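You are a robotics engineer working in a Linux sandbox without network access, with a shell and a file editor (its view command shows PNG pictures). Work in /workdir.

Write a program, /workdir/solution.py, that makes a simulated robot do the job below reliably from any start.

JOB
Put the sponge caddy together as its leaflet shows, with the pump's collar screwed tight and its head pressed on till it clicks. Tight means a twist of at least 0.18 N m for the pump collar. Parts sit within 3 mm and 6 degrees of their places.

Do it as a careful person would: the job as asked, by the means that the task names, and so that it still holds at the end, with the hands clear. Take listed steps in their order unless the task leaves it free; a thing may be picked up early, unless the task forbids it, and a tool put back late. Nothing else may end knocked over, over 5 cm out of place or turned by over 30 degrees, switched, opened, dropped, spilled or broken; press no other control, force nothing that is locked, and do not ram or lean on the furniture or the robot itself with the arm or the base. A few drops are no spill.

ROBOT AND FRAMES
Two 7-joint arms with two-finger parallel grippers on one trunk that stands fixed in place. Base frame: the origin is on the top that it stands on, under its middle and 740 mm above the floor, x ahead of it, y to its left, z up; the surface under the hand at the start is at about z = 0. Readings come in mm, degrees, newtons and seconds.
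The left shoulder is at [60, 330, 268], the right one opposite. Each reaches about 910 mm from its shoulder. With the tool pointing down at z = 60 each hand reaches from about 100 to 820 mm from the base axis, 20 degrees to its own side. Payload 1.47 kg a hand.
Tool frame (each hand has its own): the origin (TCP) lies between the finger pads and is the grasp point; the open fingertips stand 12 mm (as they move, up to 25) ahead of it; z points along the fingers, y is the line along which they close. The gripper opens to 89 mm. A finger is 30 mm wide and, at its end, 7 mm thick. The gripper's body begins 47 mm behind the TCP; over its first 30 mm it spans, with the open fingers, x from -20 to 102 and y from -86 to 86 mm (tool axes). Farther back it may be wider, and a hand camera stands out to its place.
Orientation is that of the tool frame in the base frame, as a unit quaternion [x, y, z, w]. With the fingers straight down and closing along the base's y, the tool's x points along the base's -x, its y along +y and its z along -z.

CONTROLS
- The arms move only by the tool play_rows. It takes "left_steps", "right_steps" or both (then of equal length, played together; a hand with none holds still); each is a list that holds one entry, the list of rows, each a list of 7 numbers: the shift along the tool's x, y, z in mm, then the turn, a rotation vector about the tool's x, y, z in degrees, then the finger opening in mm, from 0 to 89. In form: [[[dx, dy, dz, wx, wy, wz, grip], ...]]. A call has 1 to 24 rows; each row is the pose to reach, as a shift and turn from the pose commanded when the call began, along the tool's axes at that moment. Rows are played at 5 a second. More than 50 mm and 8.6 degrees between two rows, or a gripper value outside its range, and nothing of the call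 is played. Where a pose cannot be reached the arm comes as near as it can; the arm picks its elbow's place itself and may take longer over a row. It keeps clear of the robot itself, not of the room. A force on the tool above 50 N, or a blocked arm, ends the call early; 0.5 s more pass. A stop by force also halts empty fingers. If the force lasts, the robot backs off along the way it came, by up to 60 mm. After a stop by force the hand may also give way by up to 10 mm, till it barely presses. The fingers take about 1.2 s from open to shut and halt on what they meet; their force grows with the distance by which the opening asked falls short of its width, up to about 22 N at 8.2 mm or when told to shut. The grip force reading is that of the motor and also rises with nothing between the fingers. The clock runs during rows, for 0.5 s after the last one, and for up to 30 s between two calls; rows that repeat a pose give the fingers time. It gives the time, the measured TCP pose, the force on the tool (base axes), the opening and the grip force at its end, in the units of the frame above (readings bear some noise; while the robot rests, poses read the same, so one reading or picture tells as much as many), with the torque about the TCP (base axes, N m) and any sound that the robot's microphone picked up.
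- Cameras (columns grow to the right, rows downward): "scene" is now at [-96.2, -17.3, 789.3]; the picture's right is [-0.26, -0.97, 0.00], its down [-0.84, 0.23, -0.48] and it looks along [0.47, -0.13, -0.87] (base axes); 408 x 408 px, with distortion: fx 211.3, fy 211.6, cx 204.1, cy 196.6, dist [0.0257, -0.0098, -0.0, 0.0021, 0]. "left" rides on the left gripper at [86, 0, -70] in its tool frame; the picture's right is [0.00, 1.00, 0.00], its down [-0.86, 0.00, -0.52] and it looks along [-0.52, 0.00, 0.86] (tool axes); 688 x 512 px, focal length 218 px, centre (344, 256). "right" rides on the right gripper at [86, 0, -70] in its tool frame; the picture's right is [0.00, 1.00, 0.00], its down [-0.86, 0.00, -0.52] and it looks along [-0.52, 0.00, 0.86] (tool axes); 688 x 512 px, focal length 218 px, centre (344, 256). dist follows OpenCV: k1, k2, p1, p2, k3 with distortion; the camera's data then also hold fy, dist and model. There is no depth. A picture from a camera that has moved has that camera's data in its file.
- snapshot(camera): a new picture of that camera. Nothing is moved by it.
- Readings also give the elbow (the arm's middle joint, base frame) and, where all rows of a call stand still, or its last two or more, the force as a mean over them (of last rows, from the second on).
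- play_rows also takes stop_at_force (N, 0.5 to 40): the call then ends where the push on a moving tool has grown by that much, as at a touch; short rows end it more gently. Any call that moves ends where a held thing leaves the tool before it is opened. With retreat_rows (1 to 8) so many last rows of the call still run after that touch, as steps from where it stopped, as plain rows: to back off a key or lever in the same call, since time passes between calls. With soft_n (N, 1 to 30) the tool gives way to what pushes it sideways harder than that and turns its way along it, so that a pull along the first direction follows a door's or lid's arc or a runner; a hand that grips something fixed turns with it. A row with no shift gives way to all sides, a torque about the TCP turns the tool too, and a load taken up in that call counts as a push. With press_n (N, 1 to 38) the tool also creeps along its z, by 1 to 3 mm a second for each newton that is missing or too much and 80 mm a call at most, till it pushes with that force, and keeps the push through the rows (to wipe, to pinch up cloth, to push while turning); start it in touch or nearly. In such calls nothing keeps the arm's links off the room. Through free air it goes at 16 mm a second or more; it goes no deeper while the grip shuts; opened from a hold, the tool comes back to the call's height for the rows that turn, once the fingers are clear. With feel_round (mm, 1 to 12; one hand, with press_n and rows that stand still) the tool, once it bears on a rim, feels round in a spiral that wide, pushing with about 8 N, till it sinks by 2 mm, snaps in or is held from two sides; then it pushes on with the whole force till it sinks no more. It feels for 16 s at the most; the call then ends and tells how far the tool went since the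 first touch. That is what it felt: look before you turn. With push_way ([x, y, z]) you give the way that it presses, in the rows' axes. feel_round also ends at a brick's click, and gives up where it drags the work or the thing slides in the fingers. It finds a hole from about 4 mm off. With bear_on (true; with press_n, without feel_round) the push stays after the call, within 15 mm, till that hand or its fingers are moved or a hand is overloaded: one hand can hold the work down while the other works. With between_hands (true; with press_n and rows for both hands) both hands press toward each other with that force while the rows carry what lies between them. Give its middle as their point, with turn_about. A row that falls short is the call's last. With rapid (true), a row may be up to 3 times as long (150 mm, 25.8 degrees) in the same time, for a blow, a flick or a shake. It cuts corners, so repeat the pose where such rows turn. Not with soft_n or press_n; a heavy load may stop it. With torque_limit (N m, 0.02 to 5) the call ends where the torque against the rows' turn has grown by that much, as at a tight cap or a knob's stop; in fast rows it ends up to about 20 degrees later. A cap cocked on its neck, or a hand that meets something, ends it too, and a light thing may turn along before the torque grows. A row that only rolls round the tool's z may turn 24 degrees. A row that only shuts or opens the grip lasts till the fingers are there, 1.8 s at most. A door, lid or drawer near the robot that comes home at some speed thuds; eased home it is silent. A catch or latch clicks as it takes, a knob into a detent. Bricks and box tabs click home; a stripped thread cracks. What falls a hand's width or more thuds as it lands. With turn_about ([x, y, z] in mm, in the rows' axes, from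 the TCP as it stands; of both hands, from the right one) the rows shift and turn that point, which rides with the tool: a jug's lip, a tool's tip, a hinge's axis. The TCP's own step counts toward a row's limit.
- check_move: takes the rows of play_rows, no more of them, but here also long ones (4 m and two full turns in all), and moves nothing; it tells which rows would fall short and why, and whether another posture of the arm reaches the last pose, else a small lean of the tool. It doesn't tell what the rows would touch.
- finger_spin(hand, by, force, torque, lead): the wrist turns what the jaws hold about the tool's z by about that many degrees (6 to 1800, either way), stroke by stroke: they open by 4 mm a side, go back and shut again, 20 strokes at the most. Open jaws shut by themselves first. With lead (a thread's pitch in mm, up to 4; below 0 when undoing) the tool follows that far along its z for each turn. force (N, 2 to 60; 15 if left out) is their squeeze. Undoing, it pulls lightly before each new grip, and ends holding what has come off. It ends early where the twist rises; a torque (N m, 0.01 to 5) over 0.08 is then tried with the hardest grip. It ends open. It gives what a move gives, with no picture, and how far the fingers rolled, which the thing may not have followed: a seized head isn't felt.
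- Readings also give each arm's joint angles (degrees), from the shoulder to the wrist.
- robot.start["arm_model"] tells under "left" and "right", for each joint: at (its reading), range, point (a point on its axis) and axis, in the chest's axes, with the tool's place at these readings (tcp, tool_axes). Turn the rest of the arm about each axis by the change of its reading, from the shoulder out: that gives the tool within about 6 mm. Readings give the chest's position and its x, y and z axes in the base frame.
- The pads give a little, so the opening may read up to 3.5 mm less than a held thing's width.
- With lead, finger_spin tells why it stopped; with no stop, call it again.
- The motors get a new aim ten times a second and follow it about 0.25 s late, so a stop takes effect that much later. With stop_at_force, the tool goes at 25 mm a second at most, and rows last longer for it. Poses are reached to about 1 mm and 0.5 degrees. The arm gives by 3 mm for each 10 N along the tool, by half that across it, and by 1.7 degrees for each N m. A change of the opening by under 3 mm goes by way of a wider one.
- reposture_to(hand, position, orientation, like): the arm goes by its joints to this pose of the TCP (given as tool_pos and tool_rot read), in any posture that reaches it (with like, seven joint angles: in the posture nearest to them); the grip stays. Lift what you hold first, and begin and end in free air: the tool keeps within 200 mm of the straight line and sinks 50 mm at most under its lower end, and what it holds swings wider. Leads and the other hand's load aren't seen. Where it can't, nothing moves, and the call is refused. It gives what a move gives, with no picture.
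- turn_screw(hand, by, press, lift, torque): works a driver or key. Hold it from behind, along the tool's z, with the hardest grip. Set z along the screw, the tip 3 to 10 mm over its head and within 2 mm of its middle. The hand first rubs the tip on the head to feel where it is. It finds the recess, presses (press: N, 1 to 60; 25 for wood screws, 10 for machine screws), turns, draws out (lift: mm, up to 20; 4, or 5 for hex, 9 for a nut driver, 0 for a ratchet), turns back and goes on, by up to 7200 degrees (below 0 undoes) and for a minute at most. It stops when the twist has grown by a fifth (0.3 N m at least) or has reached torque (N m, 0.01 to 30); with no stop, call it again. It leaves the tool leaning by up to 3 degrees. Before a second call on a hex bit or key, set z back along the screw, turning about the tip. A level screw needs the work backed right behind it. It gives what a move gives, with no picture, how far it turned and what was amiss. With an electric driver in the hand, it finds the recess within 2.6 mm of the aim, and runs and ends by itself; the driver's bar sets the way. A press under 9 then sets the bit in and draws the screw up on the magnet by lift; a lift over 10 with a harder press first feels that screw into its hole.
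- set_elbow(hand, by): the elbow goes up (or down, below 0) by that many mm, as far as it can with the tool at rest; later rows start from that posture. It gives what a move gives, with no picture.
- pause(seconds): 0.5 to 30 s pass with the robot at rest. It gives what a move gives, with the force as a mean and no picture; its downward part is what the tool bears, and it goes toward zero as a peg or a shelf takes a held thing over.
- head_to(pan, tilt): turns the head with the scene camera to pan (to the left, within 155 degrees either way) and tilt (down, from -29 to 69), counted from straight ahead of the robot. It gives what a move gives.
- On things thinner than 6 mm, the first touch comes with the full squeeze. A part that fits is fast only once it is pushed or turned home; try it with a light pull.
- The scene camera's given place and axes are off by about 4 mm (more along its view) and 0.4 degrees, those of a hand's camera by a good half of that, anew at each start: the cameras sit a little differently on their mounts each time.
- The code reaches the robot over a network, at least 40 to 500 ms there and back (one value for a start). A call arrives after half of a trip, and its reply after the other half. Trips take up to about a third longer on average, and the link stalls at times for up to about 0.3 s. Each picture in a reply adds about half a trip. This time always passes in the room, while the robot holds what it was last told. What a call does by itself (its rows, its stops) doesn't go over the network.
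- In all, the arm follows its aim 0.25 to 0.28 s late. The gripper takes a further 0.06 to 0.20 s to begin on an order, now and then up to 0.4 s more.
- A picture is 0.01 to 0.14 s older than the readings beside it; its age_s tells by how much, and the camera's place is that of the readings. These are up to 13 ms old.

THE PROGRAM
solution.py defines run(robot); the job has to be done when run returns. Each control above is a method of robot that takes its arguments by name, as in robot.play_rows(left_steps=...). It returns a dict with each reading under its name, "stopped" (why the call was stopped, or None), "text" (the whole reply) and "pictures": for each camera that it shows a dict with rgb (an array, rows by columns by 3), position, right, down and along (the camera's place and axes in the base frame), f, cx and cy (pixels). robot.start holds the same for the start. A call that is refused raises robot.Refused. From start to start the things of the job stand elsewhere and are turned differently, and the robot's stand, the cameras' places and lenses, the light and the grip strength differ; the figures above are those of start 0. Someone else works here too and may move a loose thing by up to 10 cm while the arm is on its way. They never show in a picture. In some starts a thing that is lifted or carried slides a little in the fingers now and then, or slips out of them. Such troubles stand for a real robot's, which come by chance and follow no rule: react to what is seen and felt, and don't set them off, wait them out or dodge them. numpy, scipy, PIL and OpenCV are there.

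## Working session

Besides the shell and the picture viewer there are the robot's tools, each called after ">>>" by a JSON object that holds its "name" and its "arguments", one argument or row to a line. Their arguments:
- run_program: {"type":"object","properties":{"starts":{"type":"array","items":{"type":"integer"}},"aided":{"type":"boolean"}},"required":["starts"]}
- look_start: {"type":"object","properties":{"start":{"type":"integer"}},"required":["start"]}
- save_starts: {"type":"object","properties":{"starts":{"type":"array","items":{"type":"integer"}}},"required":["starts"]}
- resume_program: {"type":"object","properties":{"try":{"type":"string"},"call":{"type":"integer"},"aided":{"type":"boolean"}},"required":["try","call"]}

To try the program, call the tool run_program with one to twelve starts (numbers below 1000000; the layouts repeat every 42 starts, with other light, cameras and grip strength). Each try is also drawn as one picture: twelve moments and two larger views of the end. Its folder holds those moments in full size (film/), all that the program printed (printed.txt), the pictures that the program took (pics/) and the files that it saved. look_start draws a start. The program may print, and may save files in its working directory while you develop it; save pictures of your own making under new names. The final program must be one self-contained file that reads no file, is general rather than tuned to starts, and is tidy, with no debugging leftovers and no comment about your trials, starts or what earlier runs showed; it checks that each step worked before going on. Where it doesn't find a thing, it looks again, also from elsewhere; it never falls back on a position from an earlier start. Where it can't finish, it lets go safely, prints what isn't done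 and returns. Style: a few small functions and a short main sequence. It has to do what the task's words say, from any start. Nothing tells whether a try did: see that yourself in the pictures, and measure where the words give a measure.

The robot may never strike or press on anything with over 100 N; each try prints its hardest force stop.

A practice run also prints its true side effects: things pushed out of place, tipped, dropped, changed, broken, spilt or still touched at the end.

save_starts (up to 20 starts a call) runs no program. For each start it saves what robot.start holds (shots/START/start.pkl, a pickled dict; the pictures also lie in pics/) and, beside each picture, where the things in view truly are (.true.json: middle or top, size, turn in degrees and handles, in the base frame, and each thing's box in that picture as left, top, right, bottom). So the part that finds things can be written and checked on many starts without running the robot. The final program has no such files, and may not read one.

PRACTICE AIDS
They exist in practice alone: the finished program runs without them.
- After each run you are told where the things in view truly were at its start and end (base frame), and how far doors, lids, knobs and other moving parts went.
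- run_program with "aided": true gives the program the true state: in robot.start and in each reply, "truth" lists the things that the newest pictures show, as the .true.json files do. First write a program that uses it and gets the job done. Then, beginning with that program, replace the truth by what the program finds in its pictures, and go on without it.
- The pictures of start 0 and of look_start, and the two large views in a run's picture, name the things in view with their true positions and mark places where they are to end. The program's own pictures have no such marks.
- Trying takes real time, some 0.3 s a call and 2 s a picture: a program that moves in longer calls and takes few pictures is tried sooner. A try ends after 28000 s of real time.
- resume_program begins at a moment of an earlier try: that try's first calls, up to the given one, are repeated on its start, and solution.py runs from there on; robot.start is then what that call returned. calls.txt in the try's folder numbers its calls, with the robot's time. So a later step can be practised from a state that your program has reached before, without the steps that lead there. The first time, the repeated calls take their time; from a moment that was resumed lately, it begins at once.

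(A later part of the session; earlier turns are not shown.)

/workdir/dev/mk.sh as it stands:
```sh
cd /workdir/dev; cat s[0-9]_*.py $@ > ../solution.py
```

```bash
cd /workdir; cat dev/s4_scene.py dev/s6_cell.py
```

```text
# ---------------------------------------------------------------- what is where

SEEN = 0.38  # the rating from which a thing counts as seen
CELL, CORNER, CELLS = 2.0, np.array([-450.0, -1000.0]), (700, 900)
FLOOR = lattice(*[low + CELL * (np.arange(count) + 0.5) for low, count in zip(CORNER, CELLS)], [0])
ROOM, COLUMNS = 1, {"left": 2, "right": 4}  # the marks of what is not a thing
# What to keep out of, measured from the work mat's middle: two walls, the next work place and its sloping board.
KEEP_OUT = [Box((402, 9e3), (-9e3, 9e3), (-1, 2000)), Box((-9e3, 9e3), (-9e3, -350), (-1, 2000)),
            Box((-220, 9e3), (500, 9e3), (-1, 200)),
            *[Box((176 + 0.56 * z, 9e3), (366, 9e3), (-1, z + 10)) for z in range(0, 270, 10)]]
WORK_AREA = Box((-400, 330), (-340, 480), (-1, 300))


@dataclass(eq=False)
class Thing:
    name: str
    shape: Shape
    pinches: list = ()
    pose: np.ndarray = None
    fitted: bool = False
    lost: bool = False  # its pose is then where it was last
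    moves: int = 0  # how often it has been set down
    seat: object = None  # where it is bound, or was last put
    number: int = 0
    contents: tuple = ()

    @property
    def bit(self):
        return 1 << self.number

    @property
    def middle(self):
        return apply(self.pose, self.shape.middle)[0]

    @property
    def upright(self):
        return self.pose[2, 2] > 0.99

    @cached_property
    def grips(self):
        return sorted((grip for pinch in self.pinches for grip in pinch.grips(self.shape)), key=lambda grip: grip.cost)

    def family(self):
        """The thing and all that stands in it."""
        return [self] + [member for thing in self.contents for member in thing.family()]

    def carry(self, move):
        for member in self.family():
            member.pose = move @ member.pose

    def place(self, frame):
        if self.pose is None:
            self.pose = frame
        self.carry(self.shape.twin(frame, self.pose) @ inv(self.pose))


def bits(things):
    return sum({thing.bit for thing in things})


def cells_of(points):
    index = ((points[..., :2] - CORNER) / CELL).astype(np.int32)
    return index[..., 0].clip(0, CELLS[0] - 1) * CELLS[1] + index[..., 1].clip(0, CELLS[1] - 1)


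def widened(image, reach):
    """Each cell takes the highest value within about reach mm."""
    steps = round(reach / CELL)
    square = cv2.dilate(image, np.ones((3, 3)), iterations=(steps + 1) // 2)
    return cv2.dilate(square, cv2.getStructuringElement(cv2.MORPH_CROSS, (3, 3)), iterations=steps // 2)


def coded(heights, number):
    """Heights with the number of what they belong to in their last five bits."""
    return (32 * np.ceil(np.maximum(heights, 0) * 2) + number).astype(np.float32)


class Scene:
    """The places of the things and the errors of the cameras, with one joint measure of doubt."""

    def __init__(self, arms, things, mat):
        self.arms, self.things, self.mat = arms, things, mat
        for number, thing in enumerate(things, 3):
            thing.number = number
        self.on_mat = apply(inv(mat), FLOOR)
        self.room = coded(np.max([box.z[1] * box.holds(self.on_mat) for box in KEEP_OUT], 0), 0)
        self.room[norm(FLOOR) < 48] = coded(2000, 0)  # the head's mast
        for number, arm in enumerate(arms, 1):
            self.room[norm((FLOOR - arm.chain.shoulder)[:, :2]) < 62] = coded(320, number)

    def known(self, but=()):
        return [thing for thing in self.things if thing.pose is not None and thing not in but]

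    def heights(self, things):
        """The coded heights of the room with these things in it."""
        tops = self.room.copy()
        for thing in things:
            points = apply(thing.pose, thing.shape.skin)
            np.maximum.at(tops, cells_of(points), coded(points[:, 2] + 0.5, thing.number))
        return tops.reshape(CELLS)

    def looks(self, thing, views):
        return [(view, view.cover(self.known([thing]))) for view in views]

    def search(self, thing, views, rests, least=SEEN, hints=(), unsure=()):
        """Looks for the thing all over the table, lying in one of these ways, and near the poses hints.

        Tells whether it was found. The things unsure may have moved too."""
        others, points = self.known([*thing.family(), *unsure]), FLOOR[WORK_AREA.holds(self.on_mat)]
        looks = [(view, view.cover(others)) for view in views]
        area = [np.arange(low, high, 5) for low, high in zip(points.min(0)[:2], points.max(0)[:2])]
        taken = cv2.erode(widened(self.heights(others), 10), np.ones((7, 7))).ravel() > 0
        free = ~taken & WORK_AREA.holds(self.on_mat)
        starts = [guesses(thing.shape, rest, looks, area, lambda spots: free[cells_of(spots)]) for rest in rests]
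        found = [polish(thing.shape, improve(thing.shape, frames, looks, 3 * FLAT)[0], looks)
                 for frames in starts if len(frames)]
        found += [improve(thing.shape, np.array(hints), looks, np.full(6, reach)) for reach in (2, 5, 10) if len(hints)]
        frame, score = max(found, key=lambda entry: entry[1], default=(None, 0))
        print("search", thing.name, round(score, 2), frame is None or frame[:3, 2:].T.round(1).tolist())  # dbg
        if score < least:
            return False
        thing.place(max(frame, frame @ pose(yaw=180), key=lambda option: support(thing.shape, option, looks)))
        return True

    def track(self, thing, views, spread, basis=None):
        """Measures the thing where it is; false if the views show that it is not there.

        It should be off by no more than spread, along and about the axes of basis. A pose farther off is taken
        only if it fits much better."""
        looks, expected, found = self.looks(thing, views), thing.pose, []
        basis = pose(thing.middle) if basis is None else basis
        worth = rate(thing.shape, expected[None], looks)[1][0]
        print("  track", thing.name, f"worth {worth:.2f}", end=" ")  # dbg
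        if worth < 0.15:
            print()  # dbg
            return True
        for scale, handicap in ((0, 1), (2, 1.25), (6, 1.35)):
            if not found or worth > 0.3 and max(fit for fit, _ in found) < 0.72 / handicap:
                thing.place(improve(thing.shape, expected[None], looks, scale * spread, basis)[0] if scale else expected)
                fit = measure({thing: looks}, {thing: (max(scale, 1) * spread, basis)}, (1.5, 1, 0.7, 0.5, 0.5))
                found.append((fit / handicap, thing.pose))
        fit, frame = max(found, key=lambda entry: entry[0])
        score = rate(thing.shape, frame[None], looks)[0][0] * (worth + 0.1) / worth
        self.last = fit, score, [entry[0] for entry in found]  # dbg
        print(np.round([entry[0] for entry in found], 2), f"score {score:.2f}", (inv(basis) @ frame @ inv(expected) @ basis)[:3, 3].round(1), rotvec((inv(basis) @ frame @ inv(expected) @ basis)[:3, :3]).round(1), "" if score + fit > 2 * SEEN else "UNSEEN")  # dbg
        seen = score + fit > 2 * SEEN
        thing.place(frame if seen else expected)
        return seen

    def calibrate(self, views):
        """Measures the cameras' errors together with the places of the things."""
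        things = [thing for thing in self.known() if thing.shape not in (LEAFLET, TRAY)]
        for reaches in (np.geomspace(9, 4, 10), np.geomspace(4, 1.5, 10), np.geomspace(1.5, 0.5, 6)):
            doubts = {thing: (4 * FLAT + (0, 0, 0, 1, 1, 0) * np.array(thing.pose[2, 3] > 1), thing.pose) for thing in things}
            doubts.update({arm.camera: (np.repeat([3, 0.3], 3), None) for arm in self.arms})
            fit = measure({thing: self.looks(thing, views) for thing in things}, doubts, reaches)
            print("calibrated", round(fit, 2), [arm.camera.error.round(2).tolist() for arm in self.arms])  # dbg


def measure(looks, doubts, reaches):
    """Moves things and corrects cameras till the edges fit the looks at each thing; tells how well, from 0 to 1.

    doubts: how far each may be off, along and about the axes of a pose. reaches: how far edges are sought, by rounds."""
    edges = [(thing, view, *visible_edges(thing.shape, thing.pose, view, cover))
             for thing in looks for view, cover in looks[thing]]
    slots = {member: 6 * number + np.arange(6) for number, member in enumerate(doubts)}
    firmness = np.concatenate([spread for spread, _ in doubts.values()]) ** -2.0
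    moved = np.zeros(len(firmness))
    for reach in reaches:
        certainty, pull, fits = np.diag(firmness), -firmness * moved, [np.zeros(10)]
        for thing, view, points, ways in (entry for entry in edges if len(entry[2]) > 10):
            points, ahead = apply(thing.pose, points), apply(thing.pose, points + ways)
            normals = unit((view.project(ahead) - view.project(points))[:, ::-1] * (1, -1))
            offsets, weights, fit = edge_misfit(view, points, normals, reach)
            slopes, used = pixel_slopes(view, points, normals, doubts[thing][1]), slots[thing]
            if view.camera in slots:
                slopes = np.hstack([slopes, -pixel_slopes(view, points, normals, view.frame)])
                used = np.append(used, slots[view.camera])
            certainty[np.ix_(used, used)] += slopes.T @ (slopes * weights[:, None])
            pull[used] += slopes.T @ (weights * offsets)
            fits.append(fit)
        steps = np.linalg.solve(certainty, pull)
        moved += steps
        for member, (_, basis) in doubts.items():
            if member in looks:
                member.place(nudged(member.pose, steps[slots[member]], basis))
            else:
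                member.error += steps[slots[member]]
    return np.concatenate(fits).mean()


def edge_misfit(view, points, normals, reach):
    """How many pixels off each edge point is, how much that counts, and how well it fits, from 0 to 1."""
    scale = view.focal / np.median(apply(inv(view.frame), points)[:, 2])
    reach, blur = min(1 + reach * scale, 9), 0.25 + 0.25 * scale
    offsets, clearness = edge_offsets(view, points, normals, reach)
    weights = np.square(clearness / (1 + np.square(offsets / (0.35 * reach))))
    return offsets, weights * 30 / (30 + weights.sum()) / blur ** 2, clearness * np.exp(-0.5 * np.square(offsets / blur))


# ---------------------------------------------------------------- moving and looking

STATIONS = [(-20, 250, 90), (-20, 130, -90), (-20, -60, 90), (-20, -170, -90)]  # x, y and yaw over the mat
X, Y = (1, 0, 0), (0, 1, 0)


def make_things():
    """All things on the table, those that are easiest to tell first."""
    return {thing.name: thing for thing in [
        Thing("flask", FLASK, [Pinch((0, 0, 72), Y, 52, (12,))]),
        Thing("pot", POT, [Pinch((0, 0, 38), Y, 52, (9, 4)), Pinch((0, 0, 24), Y, 52, (12, 4), 1, False)]),
        Thing("rail block", RAIL_BLOCK),
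        Thing("rail", RAIL, [Pinch((0, 0, 135), Y, 14, (12, 6), about=X, lean=30)]),
        Thing("pump stand", PUMP_STAND),
        Thing("pump", PUMP, [Pinch((0, 0, 104), Y, 16, (9, 5, 1))]),
        Thing("base", BASE, [*[Pinch((0, y, 42), Y, 14.5, (15, 9)) for y in (-43.25, 43.25)],
                             *[Pinch((x, 0, 42), X, 5.8, (6,), 1) for x in (-46.1, 46.1)]]),
        Thing("divider", DIVIDER, [Pinch((0, 0, 40), X, 4, (12, 5)), Pinch((0, 0, 43), Y, 80, (-4, -6), 2)]),
        Thing("divider block", DIVIDER_BLOCK),
        Thing("tray", TRAY),
        Thing("leaflet", LEAFLET),
        Thing("brush", BRUSH, [Pinch((0, 0, 67), Y, 31, (18, 12, 4))]),
        Thing("pan", PAN, [Pinch((0, -49.5, 10), X, 14, (8, 3, 0.8)),
                           *[Pinch((x, y, 8), X, 3, (3,), 2, False) for x in (-37, 37) for y in (-10, 30)],
                           Pinch((0, 55, 8), Y, 3, (3,), 2, False)]),
        Thing("grid", GRID, [Pinch((0, 0, 22), X, 10, (15, 7)), Pinch((0, 0, 22), Y, 22, (15, 7), 0.5),
                             Pinch((0, 0, 1.5), Y, 70, (10, 0), 2, False)]),
        Thing("collar", COLLAR, [Pinch((0, 0, 10), Y, 34, (8, 2, -4))]),
        Thing("head", HEAD, [Pinch((0, 0, 17), Y, 26.4, (15, 8, 2)), Pinch((13.6, 0, 17), X, 53.7, (8, 2), 2, False)])]}


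HOLDERS = {"rail": ("rail block", 4), "pump": ("pump stand", 10), "divider": ("divider block", 5)}  # and how high


def whole_arm(arm, posture):
    """Balls that cover the arm and its hand."""
    balls, tool = arm.chain.balls(posture)
    return np.vstack([balls, apply(tool, [(0, 45, -70), (0, -45, -70), (70, 0, -75), (0, 0, -10)])])


class Cell:
    """The robot at its table."""

    def __init__(self, robot):
        self.arms = self.left, self.right = [Arm(robot, name) for name in ("left", "right")]
        self.things, self.setbacks = make_things(), 0
        views = [View(robot.start["pictures"][arm.name], arm.camera, arm.width) for arm in self.arms]
        self.scene = Scene(self.arms, list(self.things.values()), find_mat(views))
        self.parking = {arm: self.parking_posture(arm) for arm in self.arms}

    def other(self, arm):
        return self.right if arm is self.left else self.left

    def parking_posture(self, arm):
        """A posture high up and as far to the arm's own side as the walls allow."""
        yaws = -arm.chain.sense * np.arange(50, -31, -10)
        tools = pose(arm.chain.shoulder + spin(UP, yaws) @ (290, 0, 270), rot=downward(yaws))
        ways = Planner(Terrain(self.scene), {arm: np.full((1, 3), 9e3)}).free_ways(arm, tools[:, None], 89)
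        if not ways:
            raise Failed(f"there is no room to park the {arm.name} arm")
        return min(ways, key=lambda way: way.choice + 5 * way.cost).postures[0]

    def terrain(self, without=()):
        """The table's heights; after setbacks, the hand and the arm may go closer to things."""
        return Terrain(self.scene, without, (10, 6, 4, 2)[min(self.setbacks, 3)])

    def planner(self, without=(), movable=()):
        idle = {self.other(arm): whole_arm(arm, self.parking[arm]) for arm in self.arms}
        return Planner(self.terrain(without), idle, bits(movable), 0.3 * self.setbacks)

    def park(self, arm):
        if not arm.parked:
            self.travel(arm, self.parking[arm], alone=False)
            arm.parked = True

    def travel(self, arm, goal, alone=True):
        """Takes the arm up, across and down to a posture, after parking the other one."""
        other = self.other(arm)
        if alone:
            self.park(other)
        if not arm.load and arm.opening < arm.width - 3:
            arm.grip(arm.width + PLAY)
        cargo = apply(inv(arm.tool) @ arm.load.pose, arm.load.shape.hull) if arm.load else NOWHERE
        route = Planner(self.terrain(), {arm: whole_arm(other, other.posture)}).route(arm, goal, cargo)
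        rise = (arm.chain.forward(route[0])[2] - arm.chain.forward(arm.posture)[2])[2, 3]
        if rise > 1:
            arm.move(shifted(arm.tool, rise * UP), step=15 if arm.load else 30, hold=0)
        for posture in route[1:]:
            arm.swing(posture)
        arm.move(arm.chain.forward(goal)[2])

    def views_from(self, place, yaws, arms=None):
        """Two pictures side by side, with the hand above a place and its camera toward one of the yaws."""
        shifts = np.array(sorted(lattice(span(90, 30), span(90, 30), [0, 60]), key=norm))[:, None]
        lines = pose(place + shifts, rot=downward(yaws)).reshape(-1, 1, 4, 4) @ pose([(0, -40, 0), (0, 40, 0)])
        planner = self.planner()
        ways = [way for arm in arms or self.arms if not arm.load for way in planner.free_ways(arm, lines, 89)]
        for way in sorted(ways, key=lambda way: way.cost + norm(shifts[way.choice // len(yaws), 0]) / 60
                          + 0.7 * way.arm.parked)[:20:4]:
            try:
                self.travel(way.arm, way.postures[0])
                way.arm.grip(89)
                first = way.arm.picture()
                way.arm.move(way.tools[1])
                return [first, way.arm.picture()]
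            except Failed as trouble:
                print(trouble)
        return []

    def views_of(self, point, height):
        return self.views_from(np.append(point[:2], height), np.arange(0, 360, 30))

    def survey(self, turn=0):
        """Pictures of the whole work area."""
        mat = self.scene.mat
        return [view for x, y, yaw in STATIONS
                for view in self.views_from(apply(mat, (x, y, 305))[0], np.array([yaw_of(mat) + yaw + turn]))]

    def take_stock(self):
        """Finds every thing, and then measures the cameras' errors on them."""
        views = []
        for turn in (0, 180, 90):
            views += self.survey(turn)
            for thing in self.things.values():
                if thing.pose is None:
                    self.discover(thing, views)
            absent = [thing.name for thing in self.things.values() if thing.pinches and thing.pose is None]
            if not absent:
                break
        else:
            raise Failed(f"not found: {', '.join(absent)}")
        for arm in (self.right, self.left):
            reach = (self.things["base"].middle - arm.chain.shoulder) * (1, 1, 0)
            place = arm.chain.shoulder * (1, 1, 0) + unit(reach) * np.clip(norm(reach), 300, 520) + 190 * UP
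            for yaw in np.degrees(np.arctan2(reach[1], reach[0])) + np.array([-120, 0, 120]):
                views += self.views_from(place, yaw + span(20, 20), [arm])
        self.scene.calibrate(views)

    def discover(self, thing, views):
        """Looks for a thing in its holder or standing on the table."""
        for part, (holder, height) in HOLDERS.items():
            part, holder = self.things[part], self.things[holder]
            if thing is part and holder.pose is not None:
                part.pose = shifted(holder.pose, height * UP)
            elif thing is holder and part.pose is not None:
                holder.pose = shifted(part.pose, -height * UP)
            elif thing is part:
                return self.scene.search(part, views, [pose(height * UP)])
        if thing.shape is LEAFLET:
            self.scene.search(thing, views, LEAFLET.rests[1:], 0)
        elif thing.pose is None:
            self.scene.search(thing, views, thing.shape.rests[:1])

    def find(self, thing):
        """Looks for a thing that is not where it was, however it lies: round about there, then everywhere."""
        views, rests, hints, unsure = self.views_of(thing.middle, 240), thing.shape.rests, [], []
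        if thing.seat and thing.seat.parent:
            hints = shifted(thing.seat.nearest(thing), np.linspace(0, thing.seat.shifts()[-1], 5))
        if thing.name in HOLDERS:
            holder, height = self.things[HOLDERS[thing.name][0]], HOLDERS[thing.name][1]
            rests, unsure = [pose(height * UP), *rests[1:]], [holder]
        for turn, least in ((None, 0.5), (0, SEEN), (180, SEEN)):
            views += [] if turn is None else self.survey(turn)
            if views and self.scene.search(thing, views, rests, least, hints, unsure) and self.measure(thing, views):
                thing.lost = False
                if unsure and thing.upright and thing.pose[2, 3] < height + 2:
                    holder.pose = shifted(thing.pose, -height * UP)
                return
        raise Failed(f"the {thing.name} was not found")

    def measure(self, thing, views):
        """Tracks a thing that no hand holds."""
        lowest = apply(thing.pose, thing.shape.hull)[:, 2].min()
        return self.scene.track(thing, views, 1.5 * FLAT if lowest < 1.5 else RAISED, pose(thing.middle * (1, 1, 0) + lowest * UP))
```

```bash
cd /workdir; cat dev/s5_plan.py dev/rec.py dev/res.py dev/pr.sh; bash dev/mk.sh rec.py; python3 -c "import solution"
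```

```text
# ---------------------------------------------------------------- planning

BACK_OFF = 70  # how far the open hand stands back from a grip to look at it
IN_THE_WAY = 2.5  # the cost of having to set a thing aside
PLAY = 12  # how much wider than a thing the fingers open


@dataclass
class Grip:
    tool: np.ndarray  # in the thing's frame
    width: float
    cost: float
    firm: bool  # whether the thing can be fitted with it, or only set down

    @property
    def opening(self):
        return min(self.width + PLAY, 89)


@dataclass
class Pinch:
    """A place where a shape can be gripped, with the fingertips going past its centre by one of the bites."""
    centre: tuple
    closing: tuple
    width: float
    bites: tuple
    cost: float = 0
    firm: bool = True
    about: tuple = None  # the axis to tilt the hand about, if not the closing line
    lean: float = 0  # the best tilt

    def grips(self, shape):
        for tilt, rank, sense in lattice(span(165, 15), range(len(self.bites)), (1,) if shape.period < 360 else (1, -1)):
            turn = spin(self.about or self.closing, tilt)
            across, ahead = sense * turn @ self.closing, turn @ -UP
            place = self.centre - ahead * (fingertip(self.width) - self.bites[int(rank)])
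            tool = pose(place, rot=np.column_stack([np.cross(across, ahead), across, ahead]))
            points = apply(inv(tool @ pose([(0, 0, -back) for back in (0, 20, 40)])), shape.hull)
            if not any(box.holds(points).any() for box in sum(hand_boxes(self.width + 1.5), [CAMERA_BOX])):
                yield Grip(tool, self.width, self.cost + abs(abs(tilt) - self.lean) / 30 + 0.6 * rank, self.firm)


@cache
def hand_points(opening):
    """Points on the fingers and points on the rest of the hand."""
    fingers, rest = hand_boxes(opening)
    return np.vstack([box.skin(5) for box in fingers]), np.vstack([box.skin(18) for box in rest + [CAMERA_BOX]])


def merged(marks):
    return np.bitwise_or.reduce(marks, -1)


class Terrain:
    """A height map of all that a move can meet. Its checks give the marks of what is in the way, as bits."""

    def __init__(self, scene, without=(), margin=10):
        held = [member for arm in scene.arms if arm.load for member in arm.load.family()]
        tops = scene.heights(scene.known(held + list(without)))
        self.axes, self.margin = scene.mat[:3, :3], margin
        self.maps = {reach: widened(tops, reach).astype(np.int32) for reach in {2, 10, margin, 46 + margin}}

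    def marks(self, points, reach, below):
        tops = self.maps[reach].take(cells_of(points))
        return (points[..., 2] - below < tops // 32 / 2) << tops % 32

    def meets(self, points, reach, below):
        return merged(self.marks(points, reach, below))

    def meets_hand(self, tools, opening, near=True):
        fingers, rest = (apply(tools, points) for points in hand_points(round(opening)))
        if near:
            return self.meets(fingers, 2, 0.4) | self.meets(rest, self.margin, 3)
        return self.meets(fingers, 10, 8) | self.meets(rest, 10, 5)

    def meets_arm(self, arm, postures, others):
        """What the links meet; the other arm, as the balls others, counts as part of the room."""
        balls = arm.chain.balls(postures)[0]
        upper, lower = (self.meets(part, 46 + self.margin, 42 + self.margin) for part in np.split(balls, [UPPER_ARM], -2))
        return upper & ~COLUMNS[arm.name] | lower | ROOM * (norm(balls[..., None, :] - others).min((-1, -2)) < 110)


@dataclass
class Way:
    """How one arm gets along a line of tool poses, the first of which is where it does its work."""
    arm: Arm
    tools: np.ndarray
    postures: np.ndarray
    cost: float
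    blockers: int
    choice: int


class Planner:
    """Finds postures and routes for the table as it is now; idle tells each arm where the other one will be.

    Things with the marks movable may be in the way, at a cost. The more restless, the more it leaves to chance."""

    def __init__(self, terrain, idle, movable=0, restless=0.0):
        self.terrain, self.idle, self.movable, self.restless = terrain, idle, movable, restless

    def ways(self, arm, lines, blockers):
        """The ways along those lines of tool poses that have one, best first."""
        wrists = norm(lines[:, 0, :3, 3] - 250 * lines[:, 0, :3, 2] - arm.chain.shoulder)
        choices = np.flatnonzero((blockers & ~self.movable == 0) & (wrists < 730))
        found = []
        for stances in (STANCES[:1], STANCES[1:]):
            if len(choices) and min([way.cost for way in found], default=9) > 1:
                found += self.solved(arm, lines, np.repeat(choices, len(stances)), np.tile(stances, (len(choices), 1)),
                                     blockers)
        return sorted(found, key=lambda way: way.cost)

    def solved(self, arm, lines, choices, stances, blockers):
        first, there = arm.chain.solve(lines[choices, 0], stances)
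        sound = there & np.isfinite(arm.chain.strain(first))
        choices = choices[sound]
        if not sound.any():
            return []
        postures, costs = [first[sound]], CHANCE.exponential(self.restless, len(choices))
        for goals in np.swapaxes(lines[choices, 1:], 0, 1):
            moved, there = arm.chain.approach(postures[-1], goals, 5)
            postures.append(moved)
            costs[~there] = np.inf
        postures = np.stack(postures, 1)
        costs += arm.chain.strain(postures).max(1)
        met = merged(self.terrain.meets_arm(arm, postures, self.idle[arm])) | blockers[choices]
        return [Way(arm, lines[choice], row, cost + IN_THE_WAY * int(marks).bit_count(), int(marks), choice)
                for choice, row, cost, marks in zip(choices, postures, costs, met)
                if cost < np.inf and not marks & ~self.movable]

    def free_ways(self, arm, lines, opening):
        """Ways for an empty hand that keeps well clear of everything."""
        return self.ways(arm, lines, merged(self.terrain.meets_hand(lines, opening, near=False)))

    def grip_ways(self, arm, grip, frames, shifts, blockers=0):
        """Ways to hold a thing at one of the frames: the grip, two poses behind it, and the grip shifted."""
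        tools = (frames @ grip.tool)[:, None]
        backs = tools @ pose([(0, 0, -BACK_OFF / 2), (0, 0, -BACK_OFF)])
        lines = np.concatenate([tools, backs, shifted(tools, shifts)], 1)
        upper = (tools[:, 0, 2, 2] < 0.1) & (tools[:, 0, 2, 3] > 12 + 50 * np.abs(tools[:, 0, 2, 1]))
        if not upper.any():
            return []
        met = np.full(len(frames), ROOM)
        met[upper] = merged(self.terrain.meets_hand(lines[upper], grip.opening))
        return self.ways(arm, lines, met | blockers)

    def clear(self, arm, start, end, cargo, grace=0):
        """Whether the arm can swing between two postures, with the points cargo riding on the tool.

        An arm that starts closer to something than it should has grace steps to get away from it."""
        postures = np.linspace(start, end, int(np.abs(end - start).max() / 1.2) + 2)
        links = self.terrain.meets_arm(arm, postures, self.idle[arm])
        if links[grace:].any() or (links & ~links[0]).any():
            return False
        points = apply(arm.chain.forward(postures)[2], np.vstack([*hand_points(round(arm.width)), cargo]))
        crowding = np.count_nonzero(self.terrain.marks(points, 10, 8), 1)
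        return not crowding[grace:].any() and crowding.max() == crowding[0]

    def raised(self, arm, posture):
        """The posture, then those that it becomes as the tool rises, with the tool's height in each."""
        found, tool = [], arm.chain.forward(posture)[2]
        for rise in np.arange(0, max(460 - tool[2, 3], 1), 15):
            (posture,), (there,) = arm.chain.approach(posture[None], shifted(tool, rise * UP)[None], 3)
            if rise and (not there or np.isinf(arm.chain.strain(posture))
                         or self.terrain.meets_arm(arm, posture, self.idle[arm]) & ROOM):
                break
            found.append((tool[2, 3] + rise, posture))
        return found

    def vias(self, arm, first, last):
        """Postures to try on a detour: away from the side wall, upright halfway, and then ever farther afield."""
        for posture in (first, last):
            goals = shifted(arm.chain.forward(posture)[2], lattice((0, -50, 50), (60, 120), (0, -60)) @ self.terrain.axes.T)
            yield from arm.chain.approach(np.tile(posture, (len(goals), 1)), goals)[0]
        turn, roll = (first[0] + first[2] + last[0] + last[2]) / 2, (first[6] + last[6]) / 2
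        for swing, lean, bend in lattice((0, -40, 40), (0, -25), (60, 100)):
            yield np.array([turn - swing, lean, swing, bend, 0, 180 - bend - lean, roll])
        for spread in np.linspace(8, 40, 500):
            yield first + (last - first) * np.clip(CHANCE.uniform(-0.5, 1.5), 0, 1) + spread * CHANCE.normal(size=7)

    def route(self, arm, goal, cargo):
        """The postures to swing through, from straight above the arm to straight above the goal, kept low."""
        ups, downs = self.raised(arm, arm.posture), self.raised(arm, goal)
        for height in np.arange(min(ups[0][0], downs[0][0], 470), 480, 15):
            ends = [next((posture for z, posture in side if z >= height - 7), side[-1][1]) for side in (ups, downs)]
            if self.clear(arm, *ends, cargo):
                return ends
        trees = [[[end]] for end in ends]
        for via in (via for via in self.vias(arm, *ends) if np.isfinite(arm.chain.strain(via))):
            for tree in trees:
                paths = [tree[0]] + sorted(tree[1:], key=lambda path: norm(path[-1] - via))[:2]
                path = next((path for path in paths if self.clear(arm, path[-1], via, cargo, 10 * (len(path) == 1))), None)
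                tree += [path + [via]] if path else []
            if trees[0][-1][-1] is trees[1][-1][-1]:
                return trees[0][-1] + trees[1][-1][-2::-1]
        raise Failed(f"there is no free route for the {arm.name} arm")


# ---- dev recorder
import pickle as _pk
_N=[0];_LOG=[]
_picture=Arm.picture
def _pic(self):
    v=_picture(self);_CALLS[0]+=1;_N[0]+=1;v.number=_N[0]
    _pk.dump(dict(stated=v.stated,opening=v.opening,hand=self.name,focal=v.focal,centre=v.centre,mount=self.camera.mount,shade=self.camera.table_shade,rgb=cv2.imencode('.png',v.rgb)[1]),open(f'v{_N[0]:03d}.pkl','wb'))
    return v
Arm.picture=_pic
def _state(sc): return dict(poses={t.name:(t.pose,t.fitted) for t in sc.things},errors={a.name:a.camera.error.copy() for a in sc.arms},mat=sc.mat,postures={a.name:(a.posture,a.width) for a in sc.arms},loads={a.name:a.load and a.load.name for a in sc.arms})
def _wrap(name):
    inner=getattr(Scene,name)
    def outer(self,thing,views,*a,**k):
        e=dict(kind=name,thing=thing.name,views=[v.number for v in views],args=a,before=_state(self))
        print(f'[{len(_LOG)}]',end='')
        e['result']=inner(self,thing,views,*a,**k);e['after']=_state(self);_LOG.append(e)
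        _pk.dump(e,open(f'e{len(_LOG)-1:03d}.pkl','wb'))
        return e['result']
    setattr(Scene,name,outer)
_wrap('track');_wrap('search')
_route=Planner.route
def _rt(self,arm,goal,cargo):
    try: return _route(self,arm,goal,cargo)
    except Failed:
        _pk.dump(dict(maps={k:v.astype(np.int32) for k,v in self.terrain.maps.items()},axes=self.terrain.axes,margin=self.terrain.margin,idle=self.idle[arm],hand=arm.name,posture=arm.posture,width=arm.width,goal=goal,cargo=cargo),open('route.pkl','wb'))
        print('route',arm.posture.round(),goal.round());raise
Planner.route=_rt
_run=run
def run(robot):
    import builtins,sys
    lines=[];p=builtins.print
    _run(robot)
    p('\n'*3+'.'*1500)

_persist=Fitter.persist
_C=[0]
def _ps(self,action):
    _C[0]+=1;e=_state(self.scene);e['openings']={a.name:a.opening for a in self.arms}
    _pk.dump(dict(after=e),open(f'step{_C[0]}.pkl','wb'));_pk.dump(self.left.robot.start,open('start.pkl','wb')) if _C[0]==1 else 0
    print('checkpoint',_C[0],'call',_CALLS[0])
    return _persist(self,action)
Fitter.persist=_ps
_CALLS=[0];_call=Arm.call
def _cl(self,control,**k):
    _CALLS[0]+=1
    try: return _call(self,control,**k)
    except Refused: _CALLS[0]-=1;raise
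Arm.call=_cl


# ---- dev resume harness
def _resume(robot, d, k, opening={}):
    import os
    d='/workdir/runs/'+d;s=int(d.split('start')[-1])
    st=_pk.load(open(d+'/start.pkl' if os.path.exists(d+'/start.pkl') else f'/workdir/shots/{s}/start.pkl','rb'))
    class R:
        start=st;Refused=robot.Refused
        def __getattr__(self,n): return getattr(robot,n)
    cell=Assembler(R())
    e=_pk.load(open(f'{d}/e{k:03d}.pkl' if isinstance(k,int) else f'{d}/{k}.pkl','rb'))['after']
    r=robot.pause(seconds=0.5)
    for arm in cell.arms:
        arm.note(r);arm.camera.error=e['errors'][arm.name].copy();arm.opening=opening.get(arm.name,e.get('openings',{}).get(arm.name,89.0))
        arm.parked=np.abs(arm.posture-cell.parking[arm]).max()<4
    for n,(p,f) in e['poses'].items():
        t=cell.things[n];t.pose,t.fitted=p,f
        if f and n in LEAFLET_STEPS:
            t.seat=cell.seat(n);t.seat.parent.contents+=(t,)
    return cell
cat /workdir/runs/$1_start${2:-*}/printed.txt | grep -v '^$' | grep -v '^\(left_\|right_\|chest\|head \|time_s\|\.\.\.\)' | sed 's/ track//; s/worth /w/; s/score /s/; s/\b0\././g; s/  */ /g; s/-\.\([] ]\)/.\1/g; s/; the commanded pose[^,]*//; s/"[a-z]* joints allow[^]]*\], //; s/stopped in row [0-9]* ([a-z]* hand): //' | cut -c1-${3:-150}
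```

>>> {"name": "run_program", "arguments": {
  "starts": [100,101,102,103]
}}

```text
start 100: the program ran to its end; ended at 826 s after 447 calls; force stops 0; side effects: none; picture: runs/029_start100/film.png
truly, at the start (base frame, mm): caddy base middle [406.0, -181.0, 27.0], turned -102.0 degrees; drip pan middle [208.0, -347.0, 11.0], turned 159.0 degrees; drain grid middle [365.0, -443.0, 16.0], turned -2.0 degrees; sponge divider middle [521.0, -446.0, 30.0], turned -120.0 degrees; soap flask middle [270.0, 37.0, 56.0], turned 147.0 degrees; pump unit middle [471.0, 46.0, 76.0], turned -84.0 degrees; brush pot middle [508.0, 179.0, 24.0], turned -50.0 degrees; knob brush middle [275.0, -151.0, 40.0], turned 9.0 degrees; rail bow middle [529.0, -201.0, 75.0], turned -93.0 degrees; pump collar middle [616.0, 55.0, 10.0], turned 157.0 degrees; pump head middle [187.0, -42.0, 11.0], turned 75.0 degrees; turned pump stand middle [471.0, 46.0, 50.0], turned -84.0 degrees; scrap tray middle [305.0, 200.0, 11.0], turned 0.0 degrees; long drilled block middle [530.0, -201.0, 17.0], turned -93.0 degrees; leaflet middle [685.0, -201.0, 133.0], turned -91.0 degrees
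truly, at the end (base frame, mm): caddy base middle [402.0, -184.0, 27.0], turned -103.0 degrees; drip pan middle [380.0, -178.0, 19.0], turned -103.0 degrees; drain grid middle [402.0, -183.0, 42.0], turned 77.0 degrees; sponge divider middle [395.0, -205.0, 55.0], turned 78.0 degrees; soap flask middle [419.0, -105.0, 64.0], turned 115.0 degrees; pump unit middle [419.0, -105.0, 96.0], turned -94.0 degrees; brush pot middle [383.0, -264.0, 32.0], turned -104.0 degrees; knob brush middle [383.0, -264.0, 52.0], turned 24.0 degrees; rail bow middle [438.0, -192.0, 79.0], turned -103.0 degrees; pump collar middle [419.0, -105.0, 116.0], turned 62.0 degrees; pump head middle [417.0, -118.0, 160.0], turned -102.0 degrees
ip 0.0 cost 1.1 (29, [12, 32, 0, 85, 7, 91, -77], 0) (30, [12, 15, 0, 110, 12, 83, -70], 0)
[124]  track rail worth 0.75 [0.63] score 0.58 [0.1 0.  0. ] [-0.1  0.   0.1] 
the fingers met something at the rail; trying again
plan rail  right grip 0.0 cost 1.1 (29, [12, 32, 0, 85, 7, 92, -77], 0) (30, [12, 15, 0, 110, 12, 83, -70], 0)
[125]  track rail worth 0.75 [0.59] score 0.54 [ 0.  -0.1  0. ] [-0.1  0.   0.1] 
gripped rail 13.5 [ 0.3  0.3 -0.6]
[126]  track base worth 0.64 [0.58] score 0.62 [ 0.3  0.9 -0. ] [ 0. -0.  0.] 
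[127]  track rail worth 0.69 [0.62] score 0.49 [ 0.   0.2 -0.1] [-0.2  0.2 -0. ] 
[128]  track base worth 0.47 [0.62] score 0.75 [ 0.   0.1 -0. ] [ 0.  -0.  -0.1] 
[129]  track rail worth 0.69 [0.65] score 0.50 [-0.  -0.   0.2] [-0.   0.1 -0. ] 
insert rail [0.8 0.3 0.1] [-0.2 -0.1 -0.2] True 
[130]  track base worth 0.59 [0.65] score 0.66 [-0.2 -0.2  0. ] [ 0. -0. -0.] 
[131]  track rail worth 0.78 [0.35 0.52 0.48] score 0.58 [-0.1  1.  -0.1] [ 2.5 -0.  -0. ] 



............................................................................................................................................................................................................................................................................................................................................................................................................................................................................................................................................................................................................................................................................................................................................................................................................................................................................................................................................................................................................................................................................................................................................................................................................................................................................................................................................................................................................................................................................................................................................................

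start 101: the program ran to its end; ended at 287 s after 106 calls; force stops 0; side effects: none; picture: runs/029_start101/film.png
truly, at the start (base frame, mm): caddy base middle [399.0, -235.0, 27.0], turned -90.0 degrees; drip pan middle [348.0, -442.0, 11.0], turned -109.0 degrees; drain grid middle [245.0, -194.0, 16.0], turned 170.0 degrees; sponge divider middle [516.0, -432.0, 30.0], turned -86.0 degrees; soap flask middle [245.0, -67.0, 56.0], turned 139.0 degrees; pump unit middle [411.0, -58.0, 76.0], turned -92.0 degrees; brush pot middle [213.0, 29.0, 24.0], turned 102.0 degrees; knob brush middle [346.0, 34.0, 40.0], turned 21.0 degrees; rail bow middle [531.0, -212.0, 75.0], turned -90.0 degrees; pump collar middle [455.0, 58.0, 10.0], turned 74.0 degrees; pump head middle [272.0, -304.0, 11.0], turned -178.0 degrees; turned pump stand middle [411.0, -58.0, 50.0], turned -92.0 degrees; slotted block middle [516.0, -432.0, 11.0], turned -86.0 degrees; leaflet middle [679.0, -195.0, 133.0], turned -90.0 degrees; long drilled block middle [532.0, -212.0, 17.0], turned -90.0 degrees; scrap tray middle [305.0, 200.0, 11.0], turned 0.0 degrees
truly, at the end (base frame, mm): caddy base middle [399.0, -235.0, 27.0], turned -90.0 degrees; drip pan middle [347.0, -442.0, 11.0], turned -108.0 degrees; drain grid middle [245.0, -194.0, 16.0], turned 170.0 degrees; sponge divider middle [516.0, -432.0, 30.0], turned -86.0 degrees; soap flask middle [245.0, -67.0, 56.0], turned 139.0 degrees; pump unit middle [411.0, -58.0, 76.0], turned -92.0 degrees; brush pot middle [213.0, 29.0, 24.0], turned 102.0 degrees; knob brush middle [346.0, 34.0, 40.0], turned 21.0 degrees; rail bow middle [531.0, -212.0, 75.0], turned -90.0 degrees; pump collar middle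 [455.0, 58.0, 10.0], turned 74.0 degrees; pump head middle [272.0, -304.0, 11.0], turned -178.0 degrees
 pan table right grip 2.5 cost 8.0 (15, [5, -7, -35, 171, -63, 1, -128], 0) (15, [14, -25, -35, 175, -49, 39, -36], 0)
[17]  track pan worth 0.94 [0.64] score 0.63 [ 0.1 -0.2 -0. ] [-0. -0.  0.] 
the fingers met something at the pan; trying again
plan pan table right grip 2.5 cost 9.2 (15, [5, -7, -35, 171, -63, 1, 52], 0) (15, [14, -25, -35, 175, -49, 39, 144], 0)
[18]  track pan worth 0.98 [0.58] score 0.54 [ 0.1  0.3 -0. ] [ 0. -0. -0.] 
the fingers met something at the pan; trying again
plan pan table right grip 2.5 cost 7.6 (15, [5, -7, -35, 171, -63, 1, -128], 0) (15, [14, -25, -35, 175, -49, 39, -36], 0)
[19]  track pan worth 0.94 [0.61] score 0.62 [-1.7  0.6 -0. ] [-0.  -0.   0.9] 
the fingers met something at the pan; trying again
plan pan table right grip 2.5 cost 9.2 (15, [4, -8, -35, 171, -63, 1, -129], 0) (15, [14, -25, -35, 175, -49, 39, -36], 0)
[20]  track pan worth 0.94 [0.65] score 0.63 [-0.5 -0.4 -0. ] [-0. -0. -0.] 
NOT DONE the fingers met something at the pan



................................................................................................................................................................................................................................................................................................................................................................................................................................................................................................................................................................................................................................................................................................................................................................................................................................................................................................................................................................................................................................................................................................................................................................................................................................................................................................................................................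............................................................................................................................................................................................................

start 102: the program ran to its end; ended at 703 s after 395 calls; force stops 0; side effects: none; picture: runs/029_start102/film.png
truly, at the start (base frame, mm): caddy base middle [352.0, -124.0, 27.0], turned -103.0 degrees; drip pan middle [233.0, -372.0, 11.0], turned 130.0 degrees; drain grid middle [372.0, -363.0, 16.0], turned -88.0 degrees; sponge divider middle [466.0, -365.0, 30.0], turned -88.0 degrees; soap flask middle [415.0, 163.0, 56.0], turned -47.0 degrees; pump unit middle [480.0, 46.0, 76.0], turned -89.0 degrees; brush pot middle [196.0, 14.0, 24.0], turned -165.0 degrees; knob brush middle [204.0, -233.0, 40.0], turned -106.0 degrees; rail bow middle [474.0, -160.0, 75.0], turned -90.0 degrees; pump collar middle [270.0, 63.0, 10.0], turned 44.0 degrees; pump head middle [211.0, -162.0, 11.0], turned 13.0 degrees; turned pump stand middle [480.0, 46.0, 50.0], turned -89.0 degrees; slotted block middle [466.0, -365.0, 11.0], turned -88.0 degrees; leaflet middle [629.0, -141.0, 133.0], turned -91.0 degrees; long drilled block middle [475.0, -160.0, 17.0], turned -90.0 degrees
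truly, at the end (base frame, mm): caddy base middle [353.0, -125.0, 27.0], turned -104.0 degrees; drip pan middle [330.0, -119.0, 19.0], turned -103.0 degrees; drain grid middle [351.0, -125.0, 42.0], turned 76.0 degrees; sponge divider middle [348.0, -146.0, 55.0], turned 76.0 degrees; soap flask middle [371.0, -46.0, 64.0], turned -45.0 degrees; pump unit middle [372.0, -46.0, 96.0], turned -82.0 degrees; brush pot middle [332.0, -204.0, 32.0], turned 143.0 degrees; knob brush middle [333.0, -205.0, 52.0], turned -84.0 degrees; rail bow middle [391.0, -134.0, 79.0], turned -104.0 degrees; pump collar middle [371.0, -46.0, 116.0], turned 23.0 degrees; pump head middle [369.0, -59.0, 160.0], turned -103.0 degrees
0.1 -0.   0. ] [-0. -0.  0.] 
[109]  track pot worth 0.53 [0.72] score 0.40 [ 0.  -0.2 -0. ] [ 0. -0.  0.] 
[110]  track brush worth 0.52 [0.58] score 0.57 [ 0.1 -0.1 -0.2] [0.2 0.1 0. ] 
===== rail
checkpoint 12 call 373
plan rail  right grip 0.0 cost 1.1 (29, [18, 24, 0, 98, 9, 87, -75], 0) (30, [20, 9, 0, 118, 16, 79, -63], 0)
[111]  track rail worth 0.75 [0.61] score 0.57 [ 0.2 -0.2 -0. ] [-0.1  0.   0. ] 
gripped rail 13.9 [ 0.5 -0.1 -0.9]
[112]  track base worth 0.55 [0.56 0.43] score 0.64 [ 0.4 -0.2 -0. ] [0. 0. 0.] 
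[113]  track rail worth 0.69 [0.57 0.42] score 0.42 [-0.   0.3 -0.4] [ 0.1 -0.   0.2] 
[114]  track base worth 0.58 [0.57 0.45] score 0.64 [ 0.2 -0.1 -0. ] [ 0. -0.  0.] 
[115]  track rail worth 0.67 [0.58] score 0.41 [-0.3  0.1 -0.2] [ 0.1  0.  -0.1] 
insert rail [-0.6  0.2 -0.5] [ 0.7 -1.1  0.9] True 
[116]  track base worth 0.56 [0.61] score 0.68 [ 0.1 -0.2 -0. ] [ 0. -0.  0.] 
[117]  track rail worth 0.78 [0.64] score 0.57 [-0.1 -0.1 -0.4] [ 0.1  0.  -0.1] 



............................................................................................................................................................................................................................................................................................................................................................................................................................................................................................................................................................................................................................................................................................................................................................................................................................................................................................................................................................................................................................................................................................................................................................................................................................................................................................................................................................................................................................................................................................................................................................

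start 103: the program ran to its end; ended at 676 s after 367 calls; force stops 0; side effects: none; picture: runs/029_start103/film.png
truly, at the start (base frame, mm): caddy base middle [300.0, -139.0, 27.0], turned -177.0 degrees; drip pan middle [325.0, -316.0, 11.0], turned 107.0 degrees; drain grid middle [354.0, -482.0, 16.0], turned 122.0 degrees; sponge divider middle [471.0, -392.0, 30.0], turned -84.0 degrees; soap flask middle [187.0, -316.0, 56.0], turned 58.0 degrees; pump unit middle [422.0, 43.0, 76.0], turned -86.0 degrees; brush pot middle [312.0, 20.0, 24.0], turned -136.0 degrees; knob brush middle [302.0, 97.0, 40.0], turned -78.0 degrees; rail bow middle [476.0, -197.0, 75.0], turned -85.0 degrees; pump collar middle [477.0, 118.0, 10.0], turned -74.0 degrees; pump head middle [220.0, 72.0, 11.0], turned 122.0 degrees; turned pump stand middle [422.0, 43.0, 50.0], turned -86.0 degrees; leaflet middle [629.0, -187.0, 133.0], turned -90.0 degrees; long drilled block middle [477.0, -197.0, 17.0], turned -85.0 degrees; slotted block middle [471.0, -392.0, 11.0], turned -84.0 degrees; scrap tray middle [255.0, 200.0, 11.0], turned 0.0 degrees
truly, at the end (base frame, mm): caddy base middle [301.0, -141.0, 27.0], turned -178.0 degrees; drip pan middle [301.0, -118.0, 19.0], turned -178.0 degrees; drain grid middle [301.0, -140.0, 42.0], turned 2.0 degrees; sponge divider middle [279.0, -141.0, 55.0], turned 2.0 degrees; soap flask middle [381.0, -138.0, 64.0], turned -57.0 degrees; pump unit middle [382.0, -137.0, 96.0], turned -109.0 degrees; brush pot middle [219.0, -142.0, 32.0], turned -6.0 degrees; knob brush middle [219.0, -143.0, 52.0], turned -149.0 degrees; rail bow middle [302.0, -184.0, 79.0], turned 2.0 degrees; pump collar middle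 [381.0, -138.0, 119.0], turned 90.0 degrees; pump head middle [368.0, -138.0, 160.0], turned -178.0 degrees
0.  -0. ] [0. 0. 0.] 
[108]  track pot worth 0.52 [0.58 0.38] score 0.43 [ 0.  -0.5 -0. ] [ 0. -0. -0.] 
[109]  track brush worth 0.50 [0.58] score 0.61 [-0.  -0.  -0.1] [0. 0. 0.] 
===== rail
checkpoint 12 call 345
plan rail  right grip 0.0 cost 1.2 (29, [15, 23, 0, 99, 5, 87, 99], 0) (30, [48, -12, 0, 143, -21, 73, 57], 0)
[110]  track rail worth 0.77 [0.57 0.46] score 0.57 [ 0.2 -0.1  0.1] [-0.1 -0.1 -0. ] 
gripped rail 13.8 [ 0.1  0.4 -0.1]
[111]  track base worth 0.53 [0.65] score 0.69 [-0.1 -0.4  0. ] [-0. -0.  0.] 
[112]  track rail worth 0.66 [0.6] score 0.41 [ 0.5  0.1 -0.3] [-0.1  0.1 -0. ] 
[113]  track base worth 0.52 [0.65] score 0.71 [ 0.  -0.1  0. ] [-0. -0.  0.] 
[114]  track rail worth 0.66 [0.65] score 0.39 [ 0.2  0.2 -0.1] [-0.1 -0.1 -0. ] 
insert rail [-0.2 -0.7  0.5] [-0.6 -0.1  1.3] True 
[115]  track base worth 0.39 [0.72] score 0.79 [-0.  -0.2  0. ] [-0.  -0.   0.1] 
[116]  track rail worth 0.72 [0.22 0.4  0.37] score 0.55 [-0.3 -1.3  1.1] [ 2.2  0.3 -0.3] 



............................................................................................................................................................................................................................................................................................................................................................................................................................................................................................................................................................................................................................................................................................................................................................................................................................................................................................................................................................................................................................................................................................................................................................................................................................................................................................................................................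................................................................................................................................................................................................................
```

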